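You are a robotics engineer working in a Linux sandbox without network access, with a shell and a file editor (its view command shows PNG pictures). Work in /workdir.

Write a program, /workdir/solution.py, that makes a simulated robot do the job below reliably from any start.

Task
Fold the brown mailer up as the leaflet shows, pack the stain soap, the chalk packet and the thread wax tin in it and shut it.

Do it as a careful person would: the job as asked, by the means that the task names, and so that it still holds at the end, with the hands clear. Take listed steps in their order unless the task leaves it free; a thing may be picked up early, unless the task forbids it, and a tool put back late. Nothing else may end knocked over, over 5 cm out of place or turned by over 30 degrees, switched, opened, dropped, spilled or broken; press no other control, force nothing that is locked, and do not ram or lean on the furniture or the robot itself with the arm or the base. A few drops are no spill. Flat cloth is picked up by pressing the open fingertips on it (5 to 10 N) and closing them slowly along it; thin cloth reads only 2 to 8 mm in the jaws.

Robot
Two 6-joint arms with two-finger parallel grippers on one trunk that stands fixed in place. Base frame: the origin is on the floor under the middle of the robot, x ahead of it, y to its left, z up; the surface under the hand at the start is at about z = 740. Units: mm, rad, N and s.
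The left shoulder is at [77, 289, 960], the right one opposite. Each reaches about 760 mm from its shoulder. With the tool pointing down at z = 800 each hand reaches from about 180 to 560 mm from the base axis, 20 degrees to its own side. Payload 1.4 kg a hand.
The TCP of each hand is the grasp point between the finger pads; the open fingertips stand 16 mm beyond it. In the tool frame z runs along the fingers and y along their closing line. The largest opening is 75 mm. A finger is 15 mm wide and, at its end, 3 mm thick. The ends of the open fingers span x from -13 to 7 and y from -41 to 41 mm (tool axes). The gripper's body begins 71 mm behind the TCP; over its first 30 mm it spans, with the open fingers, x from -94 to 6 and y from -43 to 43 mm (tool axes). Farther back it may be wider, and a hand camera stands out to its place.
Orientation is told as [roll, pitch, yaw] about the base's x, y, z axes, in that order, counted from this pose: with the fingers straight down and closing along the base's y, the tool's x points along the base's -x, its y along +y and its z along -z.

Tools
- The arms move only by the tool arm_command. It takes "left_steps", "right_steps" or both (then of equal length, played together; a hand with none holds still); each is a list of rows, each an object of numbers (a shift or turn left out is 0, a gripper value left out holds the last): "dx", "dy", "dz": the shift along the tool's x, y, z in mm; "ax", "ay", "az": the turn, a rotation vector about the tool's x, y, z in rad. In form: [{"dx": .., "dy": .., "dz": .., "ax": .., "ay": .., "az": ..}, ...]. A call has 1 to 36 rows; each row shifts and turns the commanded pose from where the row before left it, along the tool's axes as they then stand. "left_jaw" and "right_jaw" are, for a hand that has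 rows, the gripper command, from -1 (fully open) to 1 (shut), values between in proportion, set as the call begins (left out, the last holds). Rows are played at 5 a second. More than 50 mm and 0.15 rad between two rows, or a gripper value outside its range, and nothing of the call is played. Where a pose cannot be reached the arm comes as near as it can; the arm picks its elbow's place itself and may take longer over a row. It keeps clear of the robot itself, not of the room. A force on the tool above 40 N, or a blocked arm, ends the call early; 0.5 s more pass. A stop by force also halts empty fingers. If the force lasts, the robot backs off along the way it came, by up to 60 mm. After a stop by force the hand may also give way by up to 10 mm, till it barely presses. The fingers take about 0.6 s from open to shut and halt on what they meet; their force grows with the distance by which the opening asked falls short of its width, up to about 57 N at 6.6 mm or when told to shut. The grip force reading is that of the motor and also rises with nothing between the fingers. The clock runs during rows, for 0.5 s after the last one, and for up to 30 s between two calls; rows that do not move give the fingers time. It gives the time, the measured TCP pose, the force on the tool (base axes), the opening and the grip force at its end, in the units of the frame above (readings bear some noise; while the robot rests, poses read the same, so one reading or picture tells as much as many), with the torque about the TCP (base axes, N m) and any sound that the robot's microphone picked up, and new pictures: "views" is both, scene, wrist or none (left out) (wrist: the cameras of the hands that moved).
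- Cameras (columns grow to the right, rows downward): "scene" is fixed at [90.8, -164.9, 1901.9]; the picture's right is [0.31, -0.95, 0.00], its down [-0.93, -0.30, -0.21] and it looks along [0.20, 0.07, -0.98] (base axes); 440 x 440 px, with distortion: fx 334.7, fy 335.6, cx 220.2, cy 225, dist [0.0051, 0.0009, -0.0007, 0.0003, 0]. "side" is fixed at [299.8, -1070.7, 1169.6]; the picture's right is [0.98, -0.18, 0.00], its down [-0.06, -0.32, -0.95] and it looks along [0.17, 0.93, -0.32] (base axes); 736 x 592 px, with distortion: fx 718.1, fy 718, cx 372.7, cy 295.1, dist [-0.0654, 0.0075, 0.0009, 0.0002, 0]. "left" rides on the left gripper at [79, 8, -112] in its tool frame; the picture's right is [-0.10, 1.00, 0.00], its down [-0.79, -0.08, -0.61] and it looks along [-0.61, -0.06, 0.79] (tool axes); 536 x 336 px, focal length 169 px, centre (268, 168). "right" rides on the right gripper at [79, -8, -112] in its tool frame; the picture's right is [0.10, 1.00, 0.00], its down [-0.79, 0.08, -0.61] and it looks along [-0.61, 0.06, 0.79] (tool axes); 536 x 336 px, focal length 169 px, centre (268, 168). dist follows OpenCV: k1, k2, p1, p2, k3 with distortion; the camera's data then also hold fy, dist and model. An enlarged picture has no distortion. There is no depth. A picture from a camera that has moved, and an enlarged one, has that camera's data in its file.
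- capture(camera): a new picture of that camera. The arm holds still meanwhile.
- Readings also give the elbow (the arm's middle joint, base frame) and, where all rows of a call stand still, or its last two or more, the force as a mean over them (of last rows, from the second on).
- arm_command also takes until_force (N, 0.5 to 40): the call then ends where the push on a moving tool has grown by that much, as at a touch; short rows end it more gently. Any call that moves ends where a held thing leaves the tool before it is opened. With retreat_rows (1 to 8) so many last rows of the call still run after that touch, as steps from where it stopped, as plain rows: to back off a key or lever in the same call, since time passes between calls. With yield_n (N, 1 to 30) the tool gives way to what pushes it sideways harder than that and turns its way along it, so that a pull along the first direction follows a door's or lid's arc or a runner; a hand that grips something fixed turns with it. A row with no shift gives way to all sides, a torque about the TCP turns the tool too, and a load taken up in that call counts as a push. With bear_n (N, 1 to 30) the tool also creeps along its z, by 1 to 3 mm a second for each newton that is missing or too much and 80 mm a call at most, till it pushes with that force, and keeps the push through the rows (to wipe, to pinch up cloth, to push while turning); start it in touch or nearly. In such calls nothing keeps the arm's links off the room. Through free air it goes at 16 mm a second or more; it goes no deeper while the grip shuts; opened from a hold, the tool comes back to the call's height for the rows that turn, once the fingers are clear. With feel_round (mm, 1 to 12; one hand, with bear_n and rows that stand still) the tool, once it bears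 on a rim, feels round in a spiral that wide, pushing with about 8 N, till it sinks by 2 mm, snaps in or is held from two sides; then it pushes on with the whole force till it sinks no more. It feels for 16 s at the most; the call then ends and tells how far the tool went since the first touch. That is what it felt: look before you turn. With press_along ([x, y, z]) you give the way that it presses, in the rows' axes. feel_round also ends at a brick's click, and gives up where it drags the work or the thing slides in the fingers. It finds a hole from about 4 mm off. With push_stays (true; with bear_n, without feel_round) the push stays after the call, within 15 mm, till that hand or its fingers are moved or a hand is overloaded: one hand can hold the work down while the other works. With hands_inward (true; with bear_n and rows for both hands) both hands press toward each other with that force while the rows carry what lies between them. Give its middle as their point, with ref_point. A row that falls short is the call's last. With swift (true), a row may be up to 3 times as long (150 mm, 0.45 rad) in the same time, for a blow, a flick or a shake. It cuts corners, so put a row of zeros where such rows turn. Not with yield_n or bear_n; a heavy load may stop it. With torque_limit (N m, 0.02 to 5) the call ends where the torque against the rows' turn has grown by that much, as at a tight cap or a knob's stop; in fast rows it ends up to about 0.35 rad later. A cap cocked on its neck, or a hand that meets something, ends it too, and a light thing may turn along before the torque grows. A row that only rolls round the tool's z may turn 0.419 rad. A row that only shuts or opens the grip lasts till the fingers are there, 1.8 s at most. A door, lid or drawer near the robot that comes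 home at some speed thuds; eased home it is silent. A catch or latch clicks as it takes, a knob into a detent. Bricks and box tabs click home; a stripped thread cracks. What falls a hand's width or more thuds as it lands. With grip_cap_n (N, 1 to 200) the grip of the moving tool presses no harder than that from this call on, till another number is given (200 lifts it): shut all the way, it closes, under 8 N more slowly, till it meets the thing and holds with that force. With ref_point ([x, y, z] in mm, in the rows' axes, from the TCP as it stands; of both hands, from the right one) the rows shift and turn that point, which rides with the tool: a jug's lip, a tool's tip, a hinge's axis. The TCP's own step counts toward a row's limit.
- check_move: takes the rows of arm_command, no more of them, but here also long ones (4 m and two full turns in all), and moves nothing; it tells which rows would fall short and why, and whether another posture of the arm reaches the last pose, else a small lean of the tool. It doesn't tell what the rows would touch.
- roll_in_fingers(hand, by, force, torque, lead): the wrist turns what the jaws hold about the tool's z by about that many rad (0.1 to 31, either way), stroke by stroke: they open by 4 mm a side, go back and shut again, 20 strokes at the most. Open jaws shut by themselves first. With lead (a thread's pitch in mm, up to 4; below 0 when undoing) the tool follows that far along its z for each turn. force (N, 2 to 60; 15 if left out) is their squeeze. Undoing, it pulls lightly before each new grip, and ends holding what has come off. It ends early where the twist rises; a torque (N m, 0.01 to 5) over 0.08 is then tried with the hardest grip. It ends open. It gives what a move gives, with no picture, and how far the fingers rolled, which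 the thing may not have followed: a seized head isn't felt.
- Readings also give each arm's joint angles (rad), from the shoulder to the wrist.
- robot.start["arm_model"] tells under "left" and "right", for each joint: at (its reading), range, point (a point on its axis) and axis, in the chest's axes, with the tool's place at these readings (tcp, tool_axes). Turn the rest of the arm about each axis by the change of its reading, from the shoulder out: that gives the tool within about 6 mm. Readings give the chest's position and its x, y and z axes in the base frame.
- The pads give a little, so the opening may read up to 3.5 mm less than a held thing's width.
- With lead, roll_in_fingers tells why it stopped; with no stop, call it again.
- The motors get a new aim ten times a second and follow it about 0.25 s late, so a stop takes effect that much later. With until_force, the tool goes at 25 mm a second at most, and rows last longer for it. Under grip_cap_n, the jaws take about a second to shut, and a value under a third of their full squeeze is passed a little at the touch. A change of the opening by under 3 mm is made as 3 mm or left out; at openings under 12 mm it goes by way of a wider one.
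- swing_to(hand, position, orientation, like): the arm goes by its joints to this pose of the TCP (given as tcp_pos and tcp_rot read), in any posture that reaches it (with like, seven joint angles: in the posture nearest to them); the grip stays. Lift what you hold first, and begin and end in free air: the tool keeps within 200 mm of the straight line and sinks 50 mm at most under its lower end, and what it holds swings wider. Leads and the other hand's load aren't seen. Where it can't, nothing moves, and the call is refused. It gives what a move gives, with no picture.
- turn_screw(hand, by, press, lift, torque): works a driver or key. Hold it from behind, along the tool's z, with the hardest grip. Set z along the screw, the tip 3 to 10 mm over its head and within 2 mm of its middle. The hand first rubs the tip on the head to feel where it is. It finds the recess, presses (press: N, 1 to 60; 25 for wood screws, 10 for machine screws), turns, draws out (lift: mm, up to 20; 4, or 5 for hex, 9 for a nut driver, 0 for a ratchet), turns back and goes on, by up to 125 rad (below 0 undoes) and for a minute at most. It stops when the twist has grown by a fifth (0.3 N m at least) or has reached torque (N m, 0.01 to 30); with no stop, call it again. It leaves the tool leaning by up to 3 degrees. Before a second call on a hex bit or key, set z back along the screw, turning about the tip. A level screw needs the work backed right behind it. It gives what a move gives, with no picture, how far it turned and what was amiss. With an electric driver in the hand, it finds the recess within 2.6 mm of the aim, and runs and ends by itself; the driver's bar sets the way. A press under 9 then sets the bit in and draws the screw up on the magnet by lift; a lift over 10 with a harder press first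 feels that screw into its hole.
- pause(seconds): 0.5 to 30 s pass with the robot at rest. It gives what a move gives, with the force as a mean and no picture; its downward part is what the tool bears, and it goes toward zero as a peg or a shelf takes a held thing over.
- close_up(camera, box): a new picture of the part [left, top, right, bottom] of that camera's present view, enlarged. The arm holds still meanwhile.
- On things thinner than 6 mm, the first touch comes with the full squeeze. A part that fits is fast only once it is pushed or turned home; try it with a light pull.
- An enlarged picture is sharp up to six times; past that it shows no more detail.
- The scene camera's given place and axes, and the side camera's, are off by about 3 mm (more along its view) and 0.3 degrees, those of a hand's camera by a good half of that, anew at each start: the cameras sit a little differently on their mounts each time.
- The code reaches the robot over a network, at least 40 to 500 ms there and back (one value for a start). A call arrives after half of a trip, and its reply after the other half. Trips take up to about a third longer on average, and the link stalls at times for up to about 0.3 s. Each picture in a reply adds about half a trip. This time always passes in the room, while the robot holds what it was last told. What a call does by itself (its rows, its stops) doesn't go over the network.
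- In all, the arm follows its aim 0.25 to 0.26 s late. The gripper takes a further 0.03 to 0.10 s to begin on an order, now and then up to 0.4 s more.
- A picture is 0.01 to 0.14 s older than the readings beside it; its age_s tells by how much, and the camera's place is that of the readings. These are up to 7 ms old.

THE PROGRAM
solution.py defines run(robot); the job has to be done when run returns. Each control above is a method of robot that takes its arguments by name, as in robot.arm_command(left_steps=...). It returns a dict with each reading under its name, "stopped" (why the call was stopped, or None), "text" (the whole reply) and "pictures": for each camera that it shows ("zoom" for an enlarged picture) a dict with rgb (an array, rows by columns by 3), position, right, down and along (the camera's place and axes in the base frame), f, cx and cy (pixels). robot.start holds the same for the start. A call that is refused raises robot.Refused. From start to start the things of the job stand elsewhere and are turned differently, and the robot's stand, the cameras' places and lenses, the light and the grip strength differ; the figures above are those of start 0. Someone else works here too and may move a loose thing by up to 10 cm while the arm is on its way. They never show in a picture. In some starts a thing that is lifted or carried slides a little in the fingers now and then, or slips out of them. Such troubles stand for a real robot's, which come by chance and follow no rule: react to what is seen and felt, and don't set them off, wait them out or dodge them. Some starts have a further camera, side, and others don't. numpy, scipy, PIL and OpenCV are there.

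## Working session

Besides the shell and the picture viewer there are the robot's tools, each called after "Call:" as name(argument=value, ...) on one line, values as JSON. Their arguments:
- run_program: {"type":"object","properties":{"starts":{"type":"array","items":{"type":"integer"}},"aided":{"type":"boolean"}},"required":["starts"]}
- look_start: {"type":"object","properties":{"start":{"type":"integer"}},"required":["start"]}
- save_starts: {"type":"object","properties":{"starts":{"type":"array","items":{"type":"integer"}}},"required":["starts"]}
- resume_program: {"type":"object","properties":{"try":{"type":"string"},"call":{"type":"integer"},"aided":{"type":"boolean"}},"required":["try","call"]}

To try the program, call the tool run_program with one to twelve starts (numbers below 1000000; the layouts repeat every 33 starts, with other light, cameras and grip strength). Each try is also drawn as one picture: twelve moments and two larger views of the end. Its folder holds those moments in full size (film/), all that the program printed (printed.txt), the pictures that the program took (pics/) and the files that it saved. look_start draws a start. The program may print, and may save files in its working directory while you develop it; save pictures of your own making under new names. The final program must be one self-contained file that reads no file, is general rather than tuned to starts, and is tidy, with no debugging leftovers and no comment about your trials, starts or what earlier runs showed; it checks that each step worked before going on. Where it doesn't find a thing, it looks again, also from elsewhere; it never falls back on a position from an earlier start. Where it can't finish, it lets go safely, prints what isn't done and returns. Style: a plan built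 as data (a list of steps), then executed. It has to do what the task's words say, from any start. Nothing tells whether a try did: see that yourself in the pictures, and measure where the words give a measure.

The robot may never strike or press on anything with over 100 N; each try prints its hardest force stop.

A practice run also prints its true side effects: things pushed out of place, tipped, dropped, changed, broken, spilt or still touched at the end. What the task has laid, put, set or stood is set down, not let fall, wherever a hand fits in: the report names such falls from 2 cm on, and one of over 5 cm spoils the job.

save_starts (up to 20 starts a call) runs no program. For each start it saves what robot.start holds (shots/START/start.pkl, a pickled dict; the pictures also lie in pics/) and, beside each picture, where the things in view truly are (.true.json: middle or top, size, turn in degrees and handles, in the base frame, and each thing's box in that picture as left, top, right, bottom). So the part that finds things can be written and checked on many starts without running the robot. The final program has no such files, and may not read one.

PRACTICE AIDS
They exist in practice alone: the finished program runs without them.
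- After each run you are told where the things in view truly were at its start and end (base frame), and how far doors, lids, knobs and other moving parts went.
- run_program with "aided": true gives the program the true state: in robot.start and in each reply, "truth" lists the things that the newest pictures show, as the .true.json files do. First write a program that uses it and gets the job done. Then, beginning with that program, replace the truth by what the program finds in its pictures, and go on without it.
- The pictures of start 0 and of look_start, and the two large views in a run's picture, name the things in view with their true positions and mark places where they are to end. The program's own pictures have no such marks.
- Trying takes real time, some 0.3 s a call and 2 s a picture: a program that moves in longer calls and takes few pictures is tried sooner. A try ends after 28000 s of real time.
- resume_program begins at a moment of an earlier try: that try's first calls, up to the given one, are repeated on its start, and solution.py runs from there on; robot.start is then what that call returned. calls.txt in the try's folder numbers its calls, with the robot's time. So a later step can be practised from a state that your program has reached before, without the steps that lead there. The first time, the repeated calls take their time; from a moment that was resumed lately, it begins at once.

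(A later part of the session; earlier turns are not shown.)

```bash
cd /workdir; cat exp/dev.py exp/lid.py exp/roll.py build.py dry.py last.sh
```

```text
# ---- development harness
import pickle, copy, base64, zlib, traceback
np.set_printoptions(precision=1, suppress=True, linewidth=220)
_LOG=[]; _SNAP=[]; TRACE=[]
def log(*a):
    open('log.txt','a').write(' '.join(f'{x:.1f}' if isinstance(x,(float,np.floating)) else str(x) for x in a)+'\n')
class Counted:
    def __init__(s,robot,n=0): s._r=robot; s.n=n; s.start=robot.start; s.Refused=robot.Refused
    def __getattr__(s,name):
        k=name;f=getattr(s._r,k)
        def g(**kw):
            r=f(**kw); s.n+=1
            extra=[f'{k}: {v}' for k,v in r.items() if not any(w in k for w in ('tcp','force','torque','grip_','joint','elbow','chest','time','text','stopped','truth','pictures','taken'))]
            if extra and name!='check_move': log('   note',s.n,extra)
            return r
        return g
SHORT=lambda n:n.replace("brown mailer ","").replace('left ','L').replace('right ','R').replace(' wall','').replace('wall ','').replace('lid wing','wing').replace('front ear','fe').replace('back ear','be').replace(' flap','')
ORDER='front back Lfe Rfe Lbe Rbe Louter Ltop Linner Router Rtop Rinner lid Lwing Rwing tuck'.split()
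def truth(job,tag='',cams=('scene',),side=True):
    """log the true angles and keep pictures"""
    b=job.body; T={}
    if TRACE: log('    misses',' '.join('(%.0f %.0f %.0f)'%tuple(job.box.r.T@m) for m in TRACE)); TRACE.clear()
    for cam in cams:
        if cam=='scene': b.scene_view(job.box((0,30,40)),520); r=b.seen
        else: r=b.robot.capture(camera=cam)
        for t in r.get('truth',[]): T[t['name']]=t
        _SNAP.append((tag,list(r['pictures'].values())[0]['rgb']))
    if side and 'side' in job.sidecam:
        v=View(job.sidecam['side']);m=job.box((0,20,70));u=v.project(m);k=230*v.focal[0]/v.pose.inverse()(m)[2]
        H,W=v.rgb.shape[:2];k=min(k,H/1.6-1);u=np.clip(u,[k,k*.8],[W-k,H-k*.8])
        r=b.robot.close_up(camera='side',box=[int(u[0]-k),int(u[1]-k*.8),int(u[0]+k),int(u[1]+k*.8)])
        for t in r.get('truth',[]): T[t['name']]=t
        _SNAP.append((tag,r['pictures']['zoom']['rgb']))
    for i,(t,im) in enumerate(_SNAP):
        if im is not None: cv2.imwrite(f's{i:03d}_{t.replace(" ","_")}.jpg',im[:,:,::-1]); _SNAP[i]=(t,None)
    A={SHORT(n):t['now'] for n,t in T.items() if 'now' in t}
    m=T.get('brown mailer')
    if m:
        P={SHORT(n):t for n,t in T.items()}; frame=on_table(*m['centre'][:2],m['yaw'])
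        for wall,k in (('back',1),('front',-1)):
            for e,sx in (('L',-1),('R',1)):
                n=e+wall[0]+'e'
                if wall not in A and n in P:
                    c=frame.inverse()(P[n]['centre']); G=np.arange(0,170,.5)
                    A[wall]=G[np.argmin([np.linalg.norm((panel_poses(Pose(),{wall:g,LONG[n]:A[n]})[LONG[n]]((sx*128.7,k*96.6,1.5))-c)[1:]) for g in G])]
        if 'lid' not in A and 'back' in A:
            for e,sx in (('L',-1),('R',1)):
                n=e+'wing'
                if 'lid' not in A and n in P:
                    c=frame.inverse()(P[n]['centre']); G=np.arange(-60,120,.5)
                    A['lid']=G[np.argmin([np.linalg.norm((panel_poses(Pose(),{'back':A['back'],'lid':g,LONG[n]:A[n]})[LONG[n]]((sx*122.2,188.7,1.5))-c)[1:]) for g in G])]
    log(f'[{b.robot.n}] {tag}:',' '.join(f'{k}={A[k]:.0f}' for k in ORDER if k in A and abs(A[k])>.5),'| ?',','.join(k for k in ORDER if k not in A),'|',m and (m['centre'],m['yaw'],m['tilt']))
    return A
def zoom(job,tag,point,size=80,cam='side'):
    b=job.body; v=View(job.sidecam['side']) if cam=='side' else b.scene
    u=v.project(point);k=max(size/2*v.focal[0]/v.pose.inverse()(point)[2],20)
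    r=b.robot.close_up(camera=cam,box=[int(u[0]-k),int(u[1]-k*.8),int(u[0]+k),int(u[1]+k*.8)])
    cv2.imwrite(f's{len(_SNAP):03d}_{tag}.jpg',r['pictures']['zoom']['rgb'][:,:,::-1]); _SNAP.append((tag,None))
    A={SHORT(t['name']):t['now'] for t in r.get('truth',[]) if 'now' in t}
    log(f'[{b.robot.n}] {tag}:',' '.join(f'{k}={A[k]:.0f}' for k in ORDER if k in A and abs(A[k])>.5))
    return A
def where(job,*hands,tag=''):
    for h in hands:
        a=job.arms[h];p=a.pose()
        log('   ',tag,h[0],'tip',job.box.inverse()(p.p),'miss',job.box.r.T@(p.p-a.goal.p),'read',-job.box.r.T@a.force,'felt',job.box.r.T@a.felt(),'w',a.width)
def checkpoint(job,name):
    r=job.body.robot; job.body.robot=None; seen,rep=job.body.seen,job.body.reply; job.body.seen=job.body.reply=None
    def enc(o):
        if isinstance(o,(Job,Body,Arm,Pose,View)) or type(o).__module__==Job.__module__ and hasattr(o,'__dict__'): return ('@obj',type(o).__name__,enc(o.__dict__))
        if isinstance(o,dict): return {k:enc(v) for k,v in o.items()}
        if isinstance(o,(list,tuple)): return type(o)(enc(v) for v in o)
        if isinstance(o,np.ndarray) and o.ndim==3 and o.size>1e5: return ('@zeros',o.shape,str(o.dtype))
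        return o
    pickle.dump((r.n,enc(job)),open(f'ck_{name}.pkl','wb')); job.body.robot=r; job.body.seen,job.body.reply=seen,rep
    log(f'checkpoint {name} at call {r.n}')
def restore(robot):
    def dec(o):
        if isinstance(o,tuple) and len(o)==3 and isinstance(o[0],str) and o[0]=='@obj':
            c=globals()[o[1]];x=c.__new__(c);x.__dict__.update(dec(o[2]));return x
        if isinstance(o,tuple) and len(o)==3 and isinstance(o[0],str) and o[0]=='@zeros': return np.zeros(o[1],o[2])
        if isinstance(o,dict): return {k:dec(v) for k,v in o.items()}
        if isinstance(o,(list,tuple)): return type(o)(dec(v) for v in o)
        return o
    n,e=pickle.loads(zlib.decompress(base64.b64decode(STATE)));job=dec(e);job.body.robot=Counted(robot,n);job.body.seen=None;job.body.reply=robot.start;job.arms=job.body.arms
    for a in job.arms.values(): a.push=np.r_[a.push,np.zeros(6-len(a.push))]
    job.__dict__.setdefault('shape',{}); job.__dict__.setdefault('edge',0)
    return job
LONG={SHORT('brown mailer '+n):n for n in []}
for _n in PANELS: LONG[_n.replace('left ','L').replace('right ','R').replace('front ear','fe').replace('back ear','be')]=_n
DRY=False
def expect(w,**k): return w
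def believe(job,A,**want):
    job.shape.update({LONG[k]:v for k,v in want.items()})
    job.shape.update({LONG[k]:v for k,v in A.items() if k in LONG})
def run(robot):
    if STATE: job=restore(robot)
    else:
        job=Job(Counted(robot)); job.sidecam={k:v for k,v in robot.start['pictures'].items() if k=='side'}
    try: experiment(job)
    except Exception: log(traceback.format_exc())
def cam(az): return turn(Z,az)@X
def mirror(hand,lx,ly,az):
    s=-own(hand); return pointing(s*lx,ly,cam(az)*vec(s,1,1))
def flap(h,th,ph): return {f'{h} outer':th,f'{h} top':ph/2,f'{h} inner':ph/2}
def hold_wall(job,h,a=82,force=20):
    b=job.body; o=other(h); s=-own(h); r=mirror(h,24,90-a,180)
    spot=panel_poses(Pose(),{'front':a})['front']((-58*s,-104,1.5))
    b.move({o:[job.tip(spot+(-120*s,-15,110),r),job.tip(spot-70*r[:,2],r)]},jaws={o:40},step=40,angle=.13)
    b.follow(o,[job.tip(spot-40*r[:,2],r),job.tip(spot-15*r[:,2],r),job.tip(spot,r)])
    b.grip(o,0); b.move({o:[job.tip(spot,r,force=-force*Z)]}); believe(job,{},front=a)
def unhold(job,o):
    b=job.body; p=job.arms[o].goal; b.move({o:[p]},step=5); b.grip(o,40); b.move({o:[p.shifted(-60*p.r[:,2])]})

def wing(job,h,shut=12):
    b=job.body; s=-own(h); name=f'{h} wing'; W=SHORT(name); L0=job.shape['lid']
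    def at(a,lid,o,F=0,off=2,w=42):
        A={**job.shape,name:a,'lid':lid}; P=panel_poses(Pose(),A); lean=np.interp(a,[0,60,130],[6,4,-2])
        r=pointing(-s*55,lean,Z)
        side=np.sign(-r[1,1])
        return expect(job.tip(P[name]((s*(92.3+w),130.6+72,-off)),r,vec(0,side*o/2,0),F*P[name].r[:,2]),**{W:a,'lid':lid})
    p=at(0,L0,0,0,22)[0]
    b.move({h:[job.tip((s*230,0,170),pointing(-s*40,5,Z)),p.shifted(job.box.r@vec(s*50,0,10))]},jaws={h:0},step=40,angle=.13)
    b.follow(h,[p,at(0,L0,0,0,10),at(0,L0+4,0,1)]+[at(a,np.interp(a,[0,30,80],[L0+6,L0+10,2]),0,2.5) for a in range(15,76,15)]); truth(job,'w75'); where(job,h)
    for o in (20,40,58): b.move({h:[at(75,2,o,2.5)]},jaws={h:o})
    for a,o in ((90,56),(105,50),(120,42),(135,35),(150,27)):
        b.follow(h,[at(a,0,o,2.5*max(0,np.sin(np.radians(a))))],jaws={h:o})
    truth(job,'w150'); where(job,h)
    b.move({h:[at(166,-2,shut,0,0)]},jaws={h:shut},rest=5); truth(job,'shut'); where(job,h)
    for a,o in ((150,30),(130,44),(105,58)): b.move({h:[at(a,0,o,0,4)]},jaws={h:o})
    p=at(85,0,58,0,10)[0]; b.move({h:[p,p.shifted(job.box.r@vec(s*70,-10,20)),job.tip((s*230,0,170),pointing(-s*40,5,Z))]}); believe(job,truth(job,'rel'),**{W:93})
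def wings(job):
    for h in ('right','left'):
        o=other(h); s=-own(h)
        hold_wall(job,h,89); wing(job,h); unhold(job,o)
        job.body.move({o:[job.tip((-s*200,-40,170),mirror(h,10,10,-90))]},step=40,angle=.13); job.park()
        if h=='right': checkpoint(job,'wing')
def experiment(job):
    believe(job,{},lid=-6,back=90); wings(job); believe(job,truth(job,'parked')); log(job.locate(),job.box.p,job.box.yaw); checkpoint(job,'wings')
def dry(job):
    believe(job,{},front=89,back=90,lid=-6,Lfe=90,Rfe=90,Rbe=90,Lbe=90,Louter=90,Ltop=90,Linner=90,Router=90,Rtop=90,Rinner=90); experiment(job)
def cam(az): return turn(Z,az)@X
def mirror(hand,lx,ly,az):
    s=-own(hand); return pointing(s*lx,ly,cam(az)*vec(s,1,1))
def flap(h,th,ph): return {f'{h} outer':th,f'{h} top':ph/2,f'{h} inner':ph/2}
def hold_wall(job,h,a=82,force=20):
    b=job.body; o=other(h); s=-own(h); r=mirror(h,24,90-a,180)
    spot=panel_poses(Pose(),{'front':a})['front']((-58*s,-104,1.5))
    b.move({o:[job.tip(spot+(-120*s,-15,110),r),job.tip(spot-70*r[:,2],r)]},jaws={o:40},step=40,angle=.13)
    b.follow(o,[job.tip(spot-40*r[:,2],r),job.tip(spot-15*r[:,2],r),job.tip(spot,r)])
    b.grip(o,0); b.move({o:[job.tip(spot,r,force=-force*Z)]}); believe(job,{},front=a)
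def start_flap(job,h):
    b=job.body; s=-own(h); finger=vec(0,-20*s,0); r=mirror(h,-10,3,-90)
    b.move({h:[job.tip((s*270,-8,70),r,finger)]},jaws={h:40},step=40,angle=.13)
    job.catch(h,(s*246,-8),-s*X,r,finger)
    U=lambda th,ph,F,pre,out=0:job.against(f'{h} inner',(s*(246+out),-8,0),flap(h,th,ph),r,finger,F,pre)
    b.move({h:[U(0,0,-4,8),U(0,0,-1,8)]})
    b.move({h:[U(1,2,.5,7),U(3,6,1,7),U(6,12,1.3,6.5),U(9,22,1.5,6),U(11,35,1.5,5.5),U(12,50,1.5,5)]},step=4); truth(job,'lift'); where(job,h)
    b.move({h:[U(12,50,0,1.5),U(7,36,0,.5,3),U(3,22,0,0,10),U(0,15,0,0,25)]},step=10); believe(job,truth(job,'gap',side=False),**{SHORT(k):v for k,v in flap(h,0,14).items()})
def roll(job,h):
    b=job.body; s=-own(h)
    R=lambda th,ph:mirror(h,np.interp(th+ph,[20,140],[-38,-30]),np.interp(th+ph,[20,60,140],[5,15,42]),-90)
    def V(th,ph,F,d,off):
        return job.against(f'{h} inner',(s*(179+d),np.interp(th+ph,[20,60,140],[-10,-10,12]),-off),flap(h,th,ph),R(th,ph),(0,0,0),F,0)
    b.move({h:[job.tip((s*275,-10,15),R(0,14))]},jaws={h:0},step=15)
    b.follow(h,[job.tip((s*255,-10,5),R(0,14)),job.tip((s*238,-10,5),R(0,14),force=-s*X)])
    b.follow(h,[V(th,ph,1.3,55,12-th/12) for th,ph in ((8,22),(18,28),(30,33),(45,38),(60,42),(75,46),(88,52))]); truth(job,'up'); where(job,h)
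    for o in (24,48,68): b.move({h:[G(job,h,64,117,o,-28,1)]},jaws={h:o},step=10)
    for x,z,o,lean,F in ((54,104,68,-25,2),(48,90,66,-23,3),(47,74,64,-20,4),(53,59,56,-16,4),(64,47,43,-11,3),(74,42,32,-6,2)):
        b.follow(h,[G(job,h,x,z,o,lean,F)],jaws={h:o})
        if z in (74,59,47,42): truth(job,f'z{z}',side=False)
    where(job,h); checkpoint(job,'z42')
def G(job,h,x,z,o,lean,F):
    s=-own(h); return job.tip((s*x,15,z),mirror(h,lean,43,-90),vec(0,s*o/2,0),(0,0,-F))
def PALM(job,h,z,F):
    s=-own(h); return job.tip((s*100,-47,z),mirror(h,0,43,-90),vec(6,0,-87),(0,0,-F))
def squeeze(job,h):
    b=job.body
    b.grip(h,20); b.move({h:[G(job,h,85,41,20,0,0)]}); truth(job,'o20',side=False)
    b.grip(h,9,rest=5); b.move({h:[G(job,h,96,41,9,0,0)]}); truth(job,'o9',side=False); where(job,h); log(b.reply[h+'_grip_force']); checkpoint(job,'o9')
    seat(job,h)
def seat(job,h):
    b=job.body
    b.move({h:[PALM(job,h,80,6),PALM(job,h,73,10)]},step=6)
    for F in (18,26,30,33):
        b.move({h:[PALM(job,h,73,F)]},rest=2); truth(job,f'F{F}',side=False); where(job,h)
        if np.linalg.norm(job.arms[h].force)>34: break
    b.move({h:[PALM(job,h,74,0)]},rest=1)
    b.grip(h,30); p=job.arms[h].goal; b.move({h:[p.shifted(30*Z),p.shifted(80*Z-30*p.r[:,2])]}); believe(job,truth(job,'open'),**{SHORT(k):v for k,v in flap(h,90,180).items()})
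def unhold(job,o):
    b=job.body; p=job.arms[o].goal; b.move({o:[p]},step=5); b.grip(o,40); b.move({o:[p.shifted(-60*p.r[:,2])]})
def press_ear(job,h,F=6):
    b=job.body; r=mirror(h,-22,28,-170); a0=job.shape['back']; s=-own(h)
    def P(a,F,up=0):
        p=panel_poses(Pose(),{**job.shape,'back':a})[h+' back ear']((145*s,61.5+57+up,1.5))
        return job.tip(p,r,force=-F*Z)
    b.move({h:[job.tip((150*s,-40,130),r),P(a0,0,35)]},jaws={h:0},step=40,angle=.13)
    b.follow(h,[P(a0,0,20),P(a0,0,10)])
    b.move({h:[P(a0,0,0),P((a0+90)/2,2),P(91,4),P(92,F)]},step=5); believe(job,truth(job,'press',side=False),back=90); where(job,h)
def lid_back(job,to=-35):
    b=job.body; h='left'; r=mirror(h,-22,28,-170); a0=job.shape['back']
    def P(a,F,up=0):
        p=panel_poses(Pose(),{**job.shape,'back':a})['left back ear']((-145,61.5+57+up,1.5))
        return job.tip(p,r,force=-F*Z)
    b.move({h:[job.tip((-190,-20,130),r),P(a0,0,35)]},jaws={h:0},step=40,angle=.13)
    b.follow(h,[P(a0,0,20),P(a0,0,10)])
    b.move({h:[P(a0,0,0),P((a0+90)/2,2),P(91,4),P(92,14)]},step=5); believe(job,truth(job,'press',side=False),back=90); where(job,h)
    h='right'; R=lambda a:pointing(-20,np.interp(a,[-50,25],[48,56]),-Y)
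    def U(a,F,off=3): return job.against('lid',(40,240,CARD+off),{'lid':a},R(a),(0,0,0),-F)
    a0=job.shape['lid']
    b.move({h:[job.tip((170,-30,170),R(-50)),U(a0,0,45)]},jaws={h:0},step=40,angle=.13)
    b.follow(h,[U(a0,0,15)]+[U(a,1.3) for a in range(15,to-1,-10)],step=15); truth(job,'lid'); where(job,h,'left')
    b.move({h:[U(a,0,8) for a in range(to,16,10)]+[U(20,0,30),job.tip((170,-30,170),R(-50))]},step=20); believe(job,truth(job,'lidrel',side=False),lid=-5)
    b.move({'left':[P(90,0),P(90,0,25),job.tip((-190,-20,130),r)]}); believe(job,truth(job,'free',side=False))
#!/usr/bin/env python3
"""build.py EXPERIMENT [CHECKPOINT.pkl]: assemble a development solution.py"""
import sys,glob,base64,zlib,pickle
src=''.join(open(f).read() for f in sorted(glob.glob('src/[1-8]*.py')))
state=None
if len(sys.argv)>2:
    raw=open(sys.argv[2],'rb').read(); state=base64.b64encode(zlib.compress(raw)).decode()
    print('try',sys.argv[2].split('/')[-2],'call',pickle.loads(raw)[0])
out=src+open('exp/dev.py').read()+f'\nSTATE={state!r}\n'+open(f'exp/{sys.argv[1]}.py').read()
compile(out,'solution.py','exec'); open('solution.py','w').write(out)
#!/usr/bin/env python3
"""dry.py EXP [x y yaw] : run exp's dry(job) with ideal arms; report self-avoid gaps and clearances; draw v/d.png"""
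import os,sys,traceback
os.chdir('/workdir'); exec(open('tools/off.py').read()); exec(open('exp/dev.py').read()); STATE=None
def log(*a): pass
exec(open('tools/geo.py').read())
class Fake:
    start=start(14); n=0
    def pause(s,**k): return s.start
job=Job(Fake()); job.box=on_table(*map(float,sys.argv[2:5])) if len(sys.argv)>4 else None
DRY=True; EXPECT={}; KEEP=[]; OPEN={h:75 for h in HANDS}; IMS=[]; LIM=float(os.environ.get('LIM',8)); AZ=float(os.environ.get('AZ',-20)); EL=float(os.environ.get('EL',30)); TAG=['']; QUIET=[False]
_against=Job.against
def against(self,panel,spot,angles,*a,**k):
    w=_against(self,panel,spot,angles,*a,**k); EXPECT[id(w[0])]={**self.shape,**angles}; KEEP.append(w); return w
Job.against=against
def expect(w,**angles):
    EXPECT[id(w[0])]={**job.shape,**{LONG[k]:v for k,v in angles.items()}}; KEEP.append(w); return w
NOW=[None]
def move(self,ways,step=25,angle=.1,jaws=None,**o):
    OPEN.update(jaws or {}); tracks={}; bad=0
    for h,W in ways.items():
        a=self.arms[h]; T=tracks[h]=[]; pose,push,q=a.goal,a.push,a.aim; A0=NOW[0] or dict(job.shape)
        for w in W:
            g,f=w if isinstance(w,tuple) else (w,np.zeros(6)); f=np.r_[f,np.zeros(6-len(f))]; A1=EXPECT.get(id(g)); P=between(pose,[g],max(step,15),angle)
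            for i,p in enumerate(P):
                t=(i+1)/len(P); F=push+(f-push)*t; q2=a.solve(p,q,F)
                if q2 is None:
                    q2=a.solve(p,q,F,margin=-1); bad=bad+1; bad<2 and print('   !! UNREACHABLE',h,TAG[0],job.box.inverse()(p.p),None if q2 is None else np.degrees(q2))
                q=q if q2 is None else q2
                T.append((q,q+a.torques(q,F)/a.STIFFNESS,None if A1 is None else {k:A0.get(k,0)*(1-t)+A1.get(k,0)*t for k in PANELS}))
            pose,push=g,f; A0=A1 or A0
        a.goal,a.push=pose,push
    worst=np.full(3,999.); C={}; J=99
    for i in range(max(map(len,tracks.values()))):
        S={h:tracks[h][min(i,len(tracks[h])-1)] if h in tracks else (self.arms[h].aim,self.arms[h].sent,None) for h in HANDS}
        worst=np.minimum(worst,self_gaps(self.arms,{h:S[h][1] for h in HANDS},OPEN)); A={}
        if any(np.abs(S[h][1]-S[h][0]).max()>.05 for h in HANDS): worst=np.minimum(worst,self_gaps(self.arms,{h:S[h][1 if h in tracks else 0] for h in HANDS},OPEN))
        for h in tracks:
            if S[h][2]: A.update({k:v for k,v in S[h][2].items() if abs(v-job.shape.get(k,0))>1e-6}); NOW[0]=S[h][2]
        A={**job.shape,**A} if any(S[h][2] for h in tracks) else (NOW[0] or job.shape)
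        if any(S[h][2] for h in tracks): NOW[0]=A
        for h in HANDS:
            a=self.arms[h]
            if h in tracks: J=min(J,np.degrees(np.minimum(S[h][1]-a.low,a.high-S[h][1]).min()))
            for k,g in clearances(parts(h,S[h][0]),job.box,A,LIM).items():
                if (h in tracks or NOW[0]) and not (k[0] in ('f+','f-') and h not in tracks and np.linalg.norm(a.push[:3])>9 and k[1] in ('table','floor','left outer','right outer')): C[(h[0],)+k]=min(g,C.get((h[0],)+k,99))
    for h in tracks: a=self.arms[h]; a.q=a.aim=tracks[h][-1][0]; a.sent=tracks[h][-1][1]
    if not QUIET[0]: print(f'{TAG[0]:9s}',''.join(h[0] for h in ways),'arms %.0f body %.0f J %.0f |'%(worst[0],worst[1:].min(),J),' '.join(f"{h}:{p}/{SHORT(n)}={g:.0f}" for (h,p,n),g in C.items() if not (p in ("f+","f-") and n=="table" and g>-3)))
    TAG[0]=''
def parts(h,q):
    a=job.arms[h]; fix=a.true(q,weight=a.weight(q)-a.torques(q,a.push))*a.nominal(q).inverse(); return {k:fix(v) for k,v in hand_points(a,q,OPEN[h]).items()}
Body.move=move
Body.grip=lambda s,h,o,**k:OPEN.update({h:o})
Body.follow=lambda s,h,W,step=10,jaws=None,**k:move(s,{h:W},step,jaws=jaws)
Arm.pose=lambda s:s.goal if hasattr(s,'goal') else s.true(s.q)
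def truth(job,tag='',*a,**k):
    IMS.append(draw(job.box,NOW[0] or job.shape,[parts(h,job.arms[h].aim) for h in HANDS],AZ,EL,size=380,label=tag)); print('--',tag); return {}
zoom=lambda job,tag,*a,**k:truth(job,tag)
def believe(job,A,**want): job.shape.update({LONG[k]:v for k,v in want.items()}); NOW[0]=None
where=lambda *a,**k:None
checkpoint=lambda *a:None
Job.locate=lambda *a,**k:1
exec(open(f'exp/{sys.argv[1]}.py').read())
QUIET[0]=True; _b=job.box; job.box=on_table(2000,0,0); job.park(); job.box=_b; QUIET[0]=False
try: dry(job)
except Exception: traceback.print_exc()
if IMS:
    while len(IMS)%4: IMS.append(IMS[0]*0)
    cv2.imwrite('v/d.png',np.vstack([np.hstack(IMS[i:i+4]) for i in range(0,len(IMS),4)]))
#!/bin/bash
# last.sh [cols] [height] [glob]: newest run's log and a montage of its snapshots
cd /workdir; R=${R:-$(ls -dt runs/*/ | head -1)}; echo $R; cut -c1-260 $R/log.txt | tail -${N:-70}
F=$(ls $R/${3:-s*}.jpg 2>/dev/null); [ -n "$F" ] && python3 mont.py v/a.png ${1:-4} ${2:-330} $F
true
```

```bash
cd /workdir; cat exp/walls.py exp/ears.py src/30_vision.py
```

```text
def chain(a):
    lid=np.interp(a,[0,14,26,40,140],[10,25,40,45,46])
    return {'back':a,'lid':lid,'tuck':3}
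def front_wall(job):
    b=job.body;h="right";X0=42
    job.hold('left',(-12,28),pointing(14,-25,-X),25)
    finger=vec(0,-15,0); r=pointing(-5,6,-X)
    b.move({h:[job.tip((X0,-145,80),r,finger)]},jaws={h:30},step=40,angle=.13)
    job.catch(h,(X0,-130.5),Y,r,finger)
    E=lambda a,ac,al,out=0:job.against('front',(X0,-132-out,0),{'front':a},r,finger,ac,al)
    b.move({h:[job.tip((X0,-131,0),r,finger,(0,9,-4))]})
    b.move({h:[E(4,2,9),E(14,3,9),E(30,4,7)]},step=2)
    b.move({h:[E(30,0,0),E(5,0,0,10)]},step=8); believe(job,truth(job,'set',side=False),front=6)
    r=pointing(-8,25,-X)
    def U(a,F=4.5,pre=3):
        s=8+max(0,min(a,90)-60)/5; k=np.radians(min(a-65,0))
        return job.against('front',(X0,-130.5+s*np.cos(k),s*np.sin(k)),{'front':a},r,finger,F,pre)
    b.move({h:[job.tip((X0,-138,0),r,finger,-2*Z),U(6,0,1),U(8,1.5,5),U(20,4,5),U(35,4.5,3)]},step=3)
    b.move({h:[U(a,4.3,2.5) for a in range(48,149,10)]},step=8); truth(job,'at150',side=False)
    b.robot.pause(seconds=15)
    b.move({h:[U(a,0,0) for a in range(140,59,-10)]},step=10); believe(job,{},front=83)
    job.withdraw(h); job.withdraw('left'); believe(job,truth(job,'front',side=False))
def back_wall(job):
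    b=job.body;h="left";X0=-10
    finger=vec(5,20,0); r=pointing(28,-10,-X)
    b.move({h:[job.tip((X0,335,80),r,finger)]},jaws={h:40},step=40,angle=.13)
    job.hold('right',(0,-12),pointing(0,25,-Y),25)
    where(job,'right'); job.catch(h,(X0,313),-Y,r,finger,5)
    def U(a,lid,F,pre,out=0): return job.against('tuck',(X0,313+out,0),{'back':a,'lid':lid,'tuck':min(lid/3,6)},r,finger,F,pre)
    b.move({h:[U(0,0,-4,8),U(0,0,-1,8)]})
    b.move({h:[U(1,1,.5,7),U(3,3,1,7),U(6,6,1.2,7),U(10,11,1.5,7),U(12,15,1.3,6.5),U(11,27,1.3,6.5),U(10,38,1.3,6.5)]},step=5)
    b.move({h:[U(10,38,0,2),U(6,28,0,1,3),U(2,16,0,0,8),U(0,4,0,0,15)]},step=10); believe(job,truth(job,'gap',side=False),lid=10)
    job.withdraw('right',90); job.hold('right',(215,0),pointing(0,32,-Y),22)
    R=lambda a:pointing(np.interp(a,[0,90],[28,25]),np.interp(a,[0,40,80,140],[-30,-30,-35,-15]),-X)
    def V(a,F,pre,s=32):
        c=chain(a); t=sum(c.values()); k=np.radians(min(t-60,0))
        return job.against('tuck',(X0,313-s*np.cos(k),s*np.sin(k)),c,R(a),finger,F,pre)
    b.move({h:[job.tip((X0,325,5),R(0),finger),job.tip((X0,300,3),R(0),finger,-2*Y)]},step=8)
    b.move({h:[V(a,1.3,np.interp(a,[2,20],[2,.3])) for a in (2,5,10,15,20,25,30,35,40)]},step=10)
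    b.move({h:[V(a,1.3,.3) for a in range(45,101,5)]},step=15); truth(job,'v115',side=False)
    b.move({h:[V(a,0,0) for a in range(95,34,-10)]+[V(35,0,0,-25),V(30,0,0,-45)]},step=25); where(job,'right'); believe(job,truth(job,'rel',side=False),back=46,lid=22,tuck=1)
    R=lambda a:pointing(np.interp(a,[45,145],[38,20]),np.interp(a,[45,145],[-62,-15]),-X)
    def W(a,F,pre,off=2,d=38): return job.against('lid',(20,130+d,-off),{'back':a,'lid':22},R(a),(0,0,0),F,pre)
    a0=job.shape['back']
    b.move({h:[job.tip((0,260,150),pointing(33,-40,-X)),W(a0-10,0,0,30,50),W(a0-8,0,0,10)]},jaws={h:0},step=30,angle=.13); truth(job,'behind',side=False)
    b.move({h:[W(a,np.interp(a,[a0,a0+40],[.5,2.7]),1) for a in range(int(a0),156,10)]},step=10); truth(job,'w150'); where(job,'right','left')
    b.robot.pause(seconds=15)
    b.move({h:[W(a,0,0) for a in range(145,64,-10)]+[W(65,0,0,30,40),job.tip((-20,220,140),pointing(33,-35,-X))]},step=20); believe(job,{},back=83)
    job.withdraw('right'); believe(job,truth(job,'back'))
def clear(job):
    job.body.move({'left':[job.tip((-200,260,200),pointing(10,-5,-X))]},step=40,angle=.13); job.park()
def dry(job):
    front_wall(job); back_wall(job); clear(job)
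def experiment(job):
    back_wall(job); clear(job); believe(job,truth(job,'end')); log(job.locate(),job.box.p,job.box.yaw); checkpoint(job,'walls')
def cam(az): return turn(Z,az)@X
def mirror(hand,lx,ly,az):
    s=-own(hand); return pointing(s*lx,ly,cam(az)*vec(s,1,1))
def carry(job,goal):
    b=job.body;h='left'; a=job.shape['front']; r=pointing(12,90-a,-X)
    spot=panel_poses(Pose(),job.shape)['front']((-45,-100,1.5))
    b.move({h:[job.tip((-220,-20,200),r),job.tip(spot-90*r[:,2],r)]},jaws={h:40},step=40,angle=.13)
    b.move({h:[job.tip(spot,r)]},step=15); where(job,h)
    b.grip(h,0,grip_cap_n=25); truth(job,'pinch'); where(job,h)
    start=job.box; W=[]
    for p in slide_path(start,goal,wrap(goal.yaw-start.yaw)):
        job.box=p; W.append(job.tip(spot,r,force=-2*Z))
    b.move({h:W},step=12); where(job,h)
    b.move({h:[job.tip(spot,r)]}); b.grip(h,40); b.move({h:[job.tip(spot-90*r[:,2],r),job.tip((-220,-60,160),r)]},grip_cap_n=200)
def ear(job,h,which,top=150,wait=0):
    b=job.body; s=-own(h); name=f'{h} {which} ear'; k=1 if which=='back' else -1
    T={'back':([-48,-48,-46,-45],[-2,15,32,40],[-80,-105,-130,-150],44,14),'front':([-28,-30,-35,-42],[24,22,12,2],[-160,-165,-160,-168],47,14)}[which]
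    R=lambda a:mirror(h,*(np.interp(a,[-6,35,80,145],t) for t in T[:3]))
    def U(a,F,off=6):
        pose=panel_poses(Pose(),{**job.shape,name:a})[name]
        return expect(job.tip(pose((s*(100+T[3]),k*(61.5+T[4]),-off)),R(a),force=F*pose.r[:,2]),**{SHORT(name):min(a,150)})
    a0=job.shape.get(name,0); p=U(a0,0,20)
    b.move({h:[p[0].shifted(job.box.r@vec(s*50,0,25))]},jaws={h:0},step=40,angle=.13)
    b.frame=job.box; b.follow(h,[p,U(a0,0,13)])
    b.follow(h,[U(a0,.3)]+[U(a,1.2) for a in range(10,41,10)]); truth(job,'40',side=False); where(job,h)
    b.follow(h,[U(a,1.4) for a in range(50,91,10)]); truth(job,'90',side=False); where(job,h)
    b.follow(h,[U(a,1.6) for a in range(100,top+1,10)]); truth(job,'top'); where(job,h)
    if wait: b.robot.pause(seconds=wait)
    p=U(75,0,22)
    b.move({h:[U(a,0) for a in range(150,79,-10)]+[p,p[0].shifted(-50*p[0].r[:,2])]},step=15); believe(job,truth(job,'rel',side=False),**{SHORT(name):82})
def ears(job,h):
    o=other(h); s=-own(h)
    job.body.move({o:[job.tip((-260*s,-20,140),mirror(h,31,7,-60))]},step=40,angle=.13)
    job.hold(o,(-155*s,-10),mirror(h,31,7,-60),22)
    ear(job,h,'back'); job.body.move({h:[job.tip((200*s,-90,120),mirror(h,-25,22,-150))]},step=40,angle=.13); ear(job,h,'front')
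    job.body.move({h:[job.tip((260*s,-20,140),mirror(h,-31,7,-120))]},step=40,angle=.13); job.withdraw(o)
def experiment(job):
    job.withdraw('left'); job.body.move({'right':[job.tip((260,-20,140),mirror('right',-31,7,-120))]},step=40,angle=.13)
    ears(job,'left'); job.park(); believe(job,truth(job,'ears')); log(job.locate(),job.box.p,job.box.yaw)
    checkpoint(job,'ears')
def dry(job):
    believe(job,{},front=76,back=72,lid=26,Lfe=-8,Rfe=83,Rbe=82); ears(job,'left'); job.park()


# ---------------------------------------------------------------- pictures

class View:
    """A picture with its camera."""

    def __init__(self, picture, pose=None):
        self.rgb = picture["rgb"]
        self.focal = vec(picture["f"], picture.get("fy", picture["f"]))
        self.centre = vec(picture["cx"], picture["cy"]) - 0.5
        self.dist = picture.get("dist")
        u, _, v = np.linalg.svd(np.array([picture[k] for k in ("right", "down", "along")], float).T)
        self.pose = pose or Pose(picture["position"], u @ v)
        self.smooth = cv2.GaussianBlur(self.rgb.astype(np.float32), (0, 0), 0.7)

    def project(self, points, pose=None):
        d = (pose or self.pose).inverse()(points)
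        xy = d[..., :2] / np.maximum(d[..., 2:], 1)
        if self.dist is not None:
            k1, k2, p1, p2, k3 = self.dist
            x, y = xy[..., 0], xy[..., 1]
            r2 = np.minimum(x * x + y * y, 2)
            k = 1 + k1 * r2 + k2 * r2 ** 2 + k3 * r2 ** 3
            xy = np.stack([x * k + 2 * p1 * x * y + p2 * (r2 + 2 * x * x),
                           y * k + p1 * (r2 + 2 * y * y) + 2 * p2 * x * y], -1)
        return xy * self.focal + self.centre

    def inside(self, uv, margin=4):
        h, w = self.rgb.shape[:2]
        return ((uv > margin) & (uv < vec(w, h) - 1 - margin)).all(-1)

    def sample(self, uv, image=None):
        uv = uv.astype(np.float32)
        return cv2.remap(self.smooth if image is None else image, uv[..., 0], uv[..., 1], cv2.INTER_LINEAR)


def chroma(rgb):
    """Log ratios of red and of blue to green."""
    logs = np.log(rgb + 4.0)
    return logs[..., 0] - logs[..., 1], logs[..., 2] - logs[..., 1]


def is_card(rgb):
    red, blue = chroma(rgb)
    return (red > -0.03) & (red < 0.36) & (blue < -0.12) & (blue > -0.6) & (rgb[..., 1] > 28)


def is_cloth(rgb):
    red, blue = chroma(rgb)
    return (red < -0.25) & (blue < -0.1) & (red < blue)


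class TableMap:
    """A picture laid out on a level plane; rows run along x and columns along y."""

    def __init__(self, view, height, cell, low=(60, -760), high=(1000, 760)):
        self.cell, self.low = cell, vec(*low)
        xs, ys = np.meshgrid(*(np.arange(a, b, cell) for a, b in zip(low, high)), indexing="ij")
        self.points = np.stack([xs, ys, np.full_like(xs, height)], -1).astype(float)
        uv = view.project(self.points)
        self.rgb, self.seen = view.sample(uv), view.inside(uv, 1)

    def cells(self, points):
        """(column, row) of points."""
        return ((np.asarray(points)[..., :2] - self.low) / self.cell)[..., ::-1]


def search_blank(view):
    """The rough pose of the flat blank, and the share of it that is seen as card."""
    plan = TableMap(view, TABLE + CARD, 5.0)
    card = is_card(plan.rgb) & plan.seen
    evidence = np.pad(card - 1.0 * (is_cloth(plan.rgb) & plan.seen), 75).astype(np.float32)
    best = (-np.inf, None, 0)
    for yaw in range(0, 360, 4):
        shape = np.zeros((151, 151), np.uint8)
        for panel in PANELS.values():
            corners = np.array(panel[3]) @ turn(Z, yaw)[:2, :2].T / plan.cell + 75
            cv2.fillPoly(shape, [np.round(corners[:, ::-1] * 16).astype(np.int32)], 1, shift=4)
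        template = 2.0 * shape - cv2.dilate(shape, np.ones((9, 9), np.uint8))
        _, score, _, (col, row) = cv2.minMaxLoc(cv2.matchTemplate(evidence, template.astype(np.float32), cv2.TM_CCORR))
        if score > best[0]:
            share = (evidence[row:row + 151, col:col + 151][shape > 0] > 0).mean()
            best = (score, on_table(*plan.points[row, col, :2], yaw), share)
    return best[1:]


def image_normals(view, points, normals, tangents):
    uv = view.project(points)
    t = view.project(points + tangents) - uv
    n = np.stack([-t[:, 1], t[:, 0]], 1) / (np.linalg.norm(t, axis=1)[:, None] + 1e-9)
    return uv, n * np.sign(((view.project(points + normals) - uv) * n).sum(1))[:, None]


def peak_offsets(strength, steps):
    """Place and height of each row's peak."""
    i = np.clip(strength.argmax(1), 1, strength.shape[1] - 2)
    a, b, c = (strength[np.arange(len(i)), i + k] for k in (-1, 0, 1))
    return steps[i] + (steps[1] - steps[0]) * np.clip(0.5 * (a - c) / np.minimum(a - 2 * b + c, -1e-3), -1, 1), b


def fit_to_blank(view, blank, reach, spread=(15, 0.1)):
    """Move the view's camera till the flat blank's rim lies on its picture.

    Returns the number of rim points that agree and the information matrix of the camera's pose.
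    """
    points, normals = blank(BLANK_RIM[0]), BLANK_RIM[1] @ blank.r.T
    start, scale = view.pose, np.repeat(spread, 3)
    for span in [r for r in (25, 18, 12, 8, 5, 3, 2, 2) if r <= reach]:
        uv, n = image_normals(view, points, normals, np.cross(normals, Z))
        steps = np.arange(-span - 3, span + 3.01, 0.5)
        profile = view.sample(uv[:, None] + steps[None, :, None] * n[:, None])
        border = is_card(profile[:, :-12]) & is_cloth(profile[:, 12:])
        offset, height = peak_offsets((profile[:, 5:-7, 0] - profile[:, 7:-5, 0]) * border, steps[6:-6])
        ok = (height > 5) & view.inside(uv) & (view.pose.inverse()(points)[:, 2] > 20)
        found = (uv + offset[:, None] * n)[ok]

        def misses(twist):
            pose = view.pose.nudged(twist)
            return np.r_[((view.project(points[ok], pose) - found) * n[ok]).sum(1), start.twist_to(pose) / scale]

        fit = least_squares(misses, np.zeros(6), loss="cauchy", f_scale=max(0.4, span / 5),
                            x_scale=np.repeat((300, 1), 3))
        view.pose = view.pose.nudged(fit.x)
    return int((np.abs(fit.fun[:-6]) < 0.6).sum()), fit.jac.T @ fit.jac


RIMS = {name: rim_samples(panel[3], 5) for name, panel in PANELS.items()}


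def corners(name, pose, height):
    return pose([(x, y, height) for x, y in PANELS[name][3]])


def silhouette(view, poses):
    mask = np.zeros(view.rgb.shape[:2], np.uint8)
    for name, pose in poses.items():
        for height in (0, CARD / 2, CARD):
            uv = np.clip(view.project(corners(name, pose, height)), -4000, 4000)
            cv2.fillPoly(mask, [np.round(uv * 16).astype(np.int32)], 1, shift=4)
    return mask


def outline_points(view, poses):
    """The points of the panels' rims that bound the mailer's picture: panel -> (points, picture normals)."""
    mask, found = silhouette(view, poses), {}
    for name, (points, normals) in RIMS.items():
        pose = poses[name]
        uv, n = image_normals(view, pose(points), normals @ pose.r.T, np.cross(normals, Z) @ pose.r.T)
        upper = view.project(pose(points + CARD * Z))
        top = ((upper - uv) * n).sum(1) > 0
        uv = np.where(top[:, None], upper, uv)
        free = view.inside(uv) & ~view.sample(uv[:, None] + vec(2.5, 5)[:, None] * n[:, None], mask).any(1)
        if free.any():
            found[name] = ((points + top[:, None] * CARD * Z)[free], n[free])
    return found


def border_offsets(view, uv, n, span):
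    """How far along the normals card meets cloth, and where it does so at all."""
    steps = np.arange(-span - 3, span + 3.01, 0.5)
    profile = view.sample(uv[:, None] + steps[None, :, None] * n[:, None])
    border = is_card(profile[:, :-12]) & is_cloth(profile[:, 12:])
    offset, height = peak_offsets((profile[:, 5:-7, 0] - profile[:, 7:-5, 0]) * border, steps[6:-6])
    return offset, (height > 5) & view.inside(uv)


def fit_mailer(view, box, angles, loose=(), reach=18):
    """Move the mailer, and turn its loose creases, till its outline lies on the picture."""
    def state(x):
        return on_table(*x[:3]), {**angles, **dict(zip(loose, x[3:]))}

    x = first = np.r_[box.p[:2], box.yaw, [angles.get(name, 0) for name in loose]]
    for span in [r for r in (40, 28, 18, 12, 8, 5, 3, 2) if r <= reach]:
        rim = outline_points(view, panel_poses(*state(x)))
        n = np.concatenate([normals for _, normals in rim.values()])

        def places(x):
            poses = panel_poses(*state(x))
            return view.project(np.concatenate([poses[name](points) for name, (points, _) in rim.items()]))

        uv = places(x)
        offset, ok = border_offsets(view, uv, n, span)
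        found = uv + offset[:, None] * n
        fit = least_squares(lambda x: np.r_[((places(x) - found) * n).sum(1)[ok], (x - first) / 20], x,
                            loss="cauchy", f_scale=max(0.5, span / 5), max_nfev=8)
        x = fit.x
    return (*state(x), (np.abs(fit.fun[:ok.sum()]) < 1).sum() / len(ok))
```

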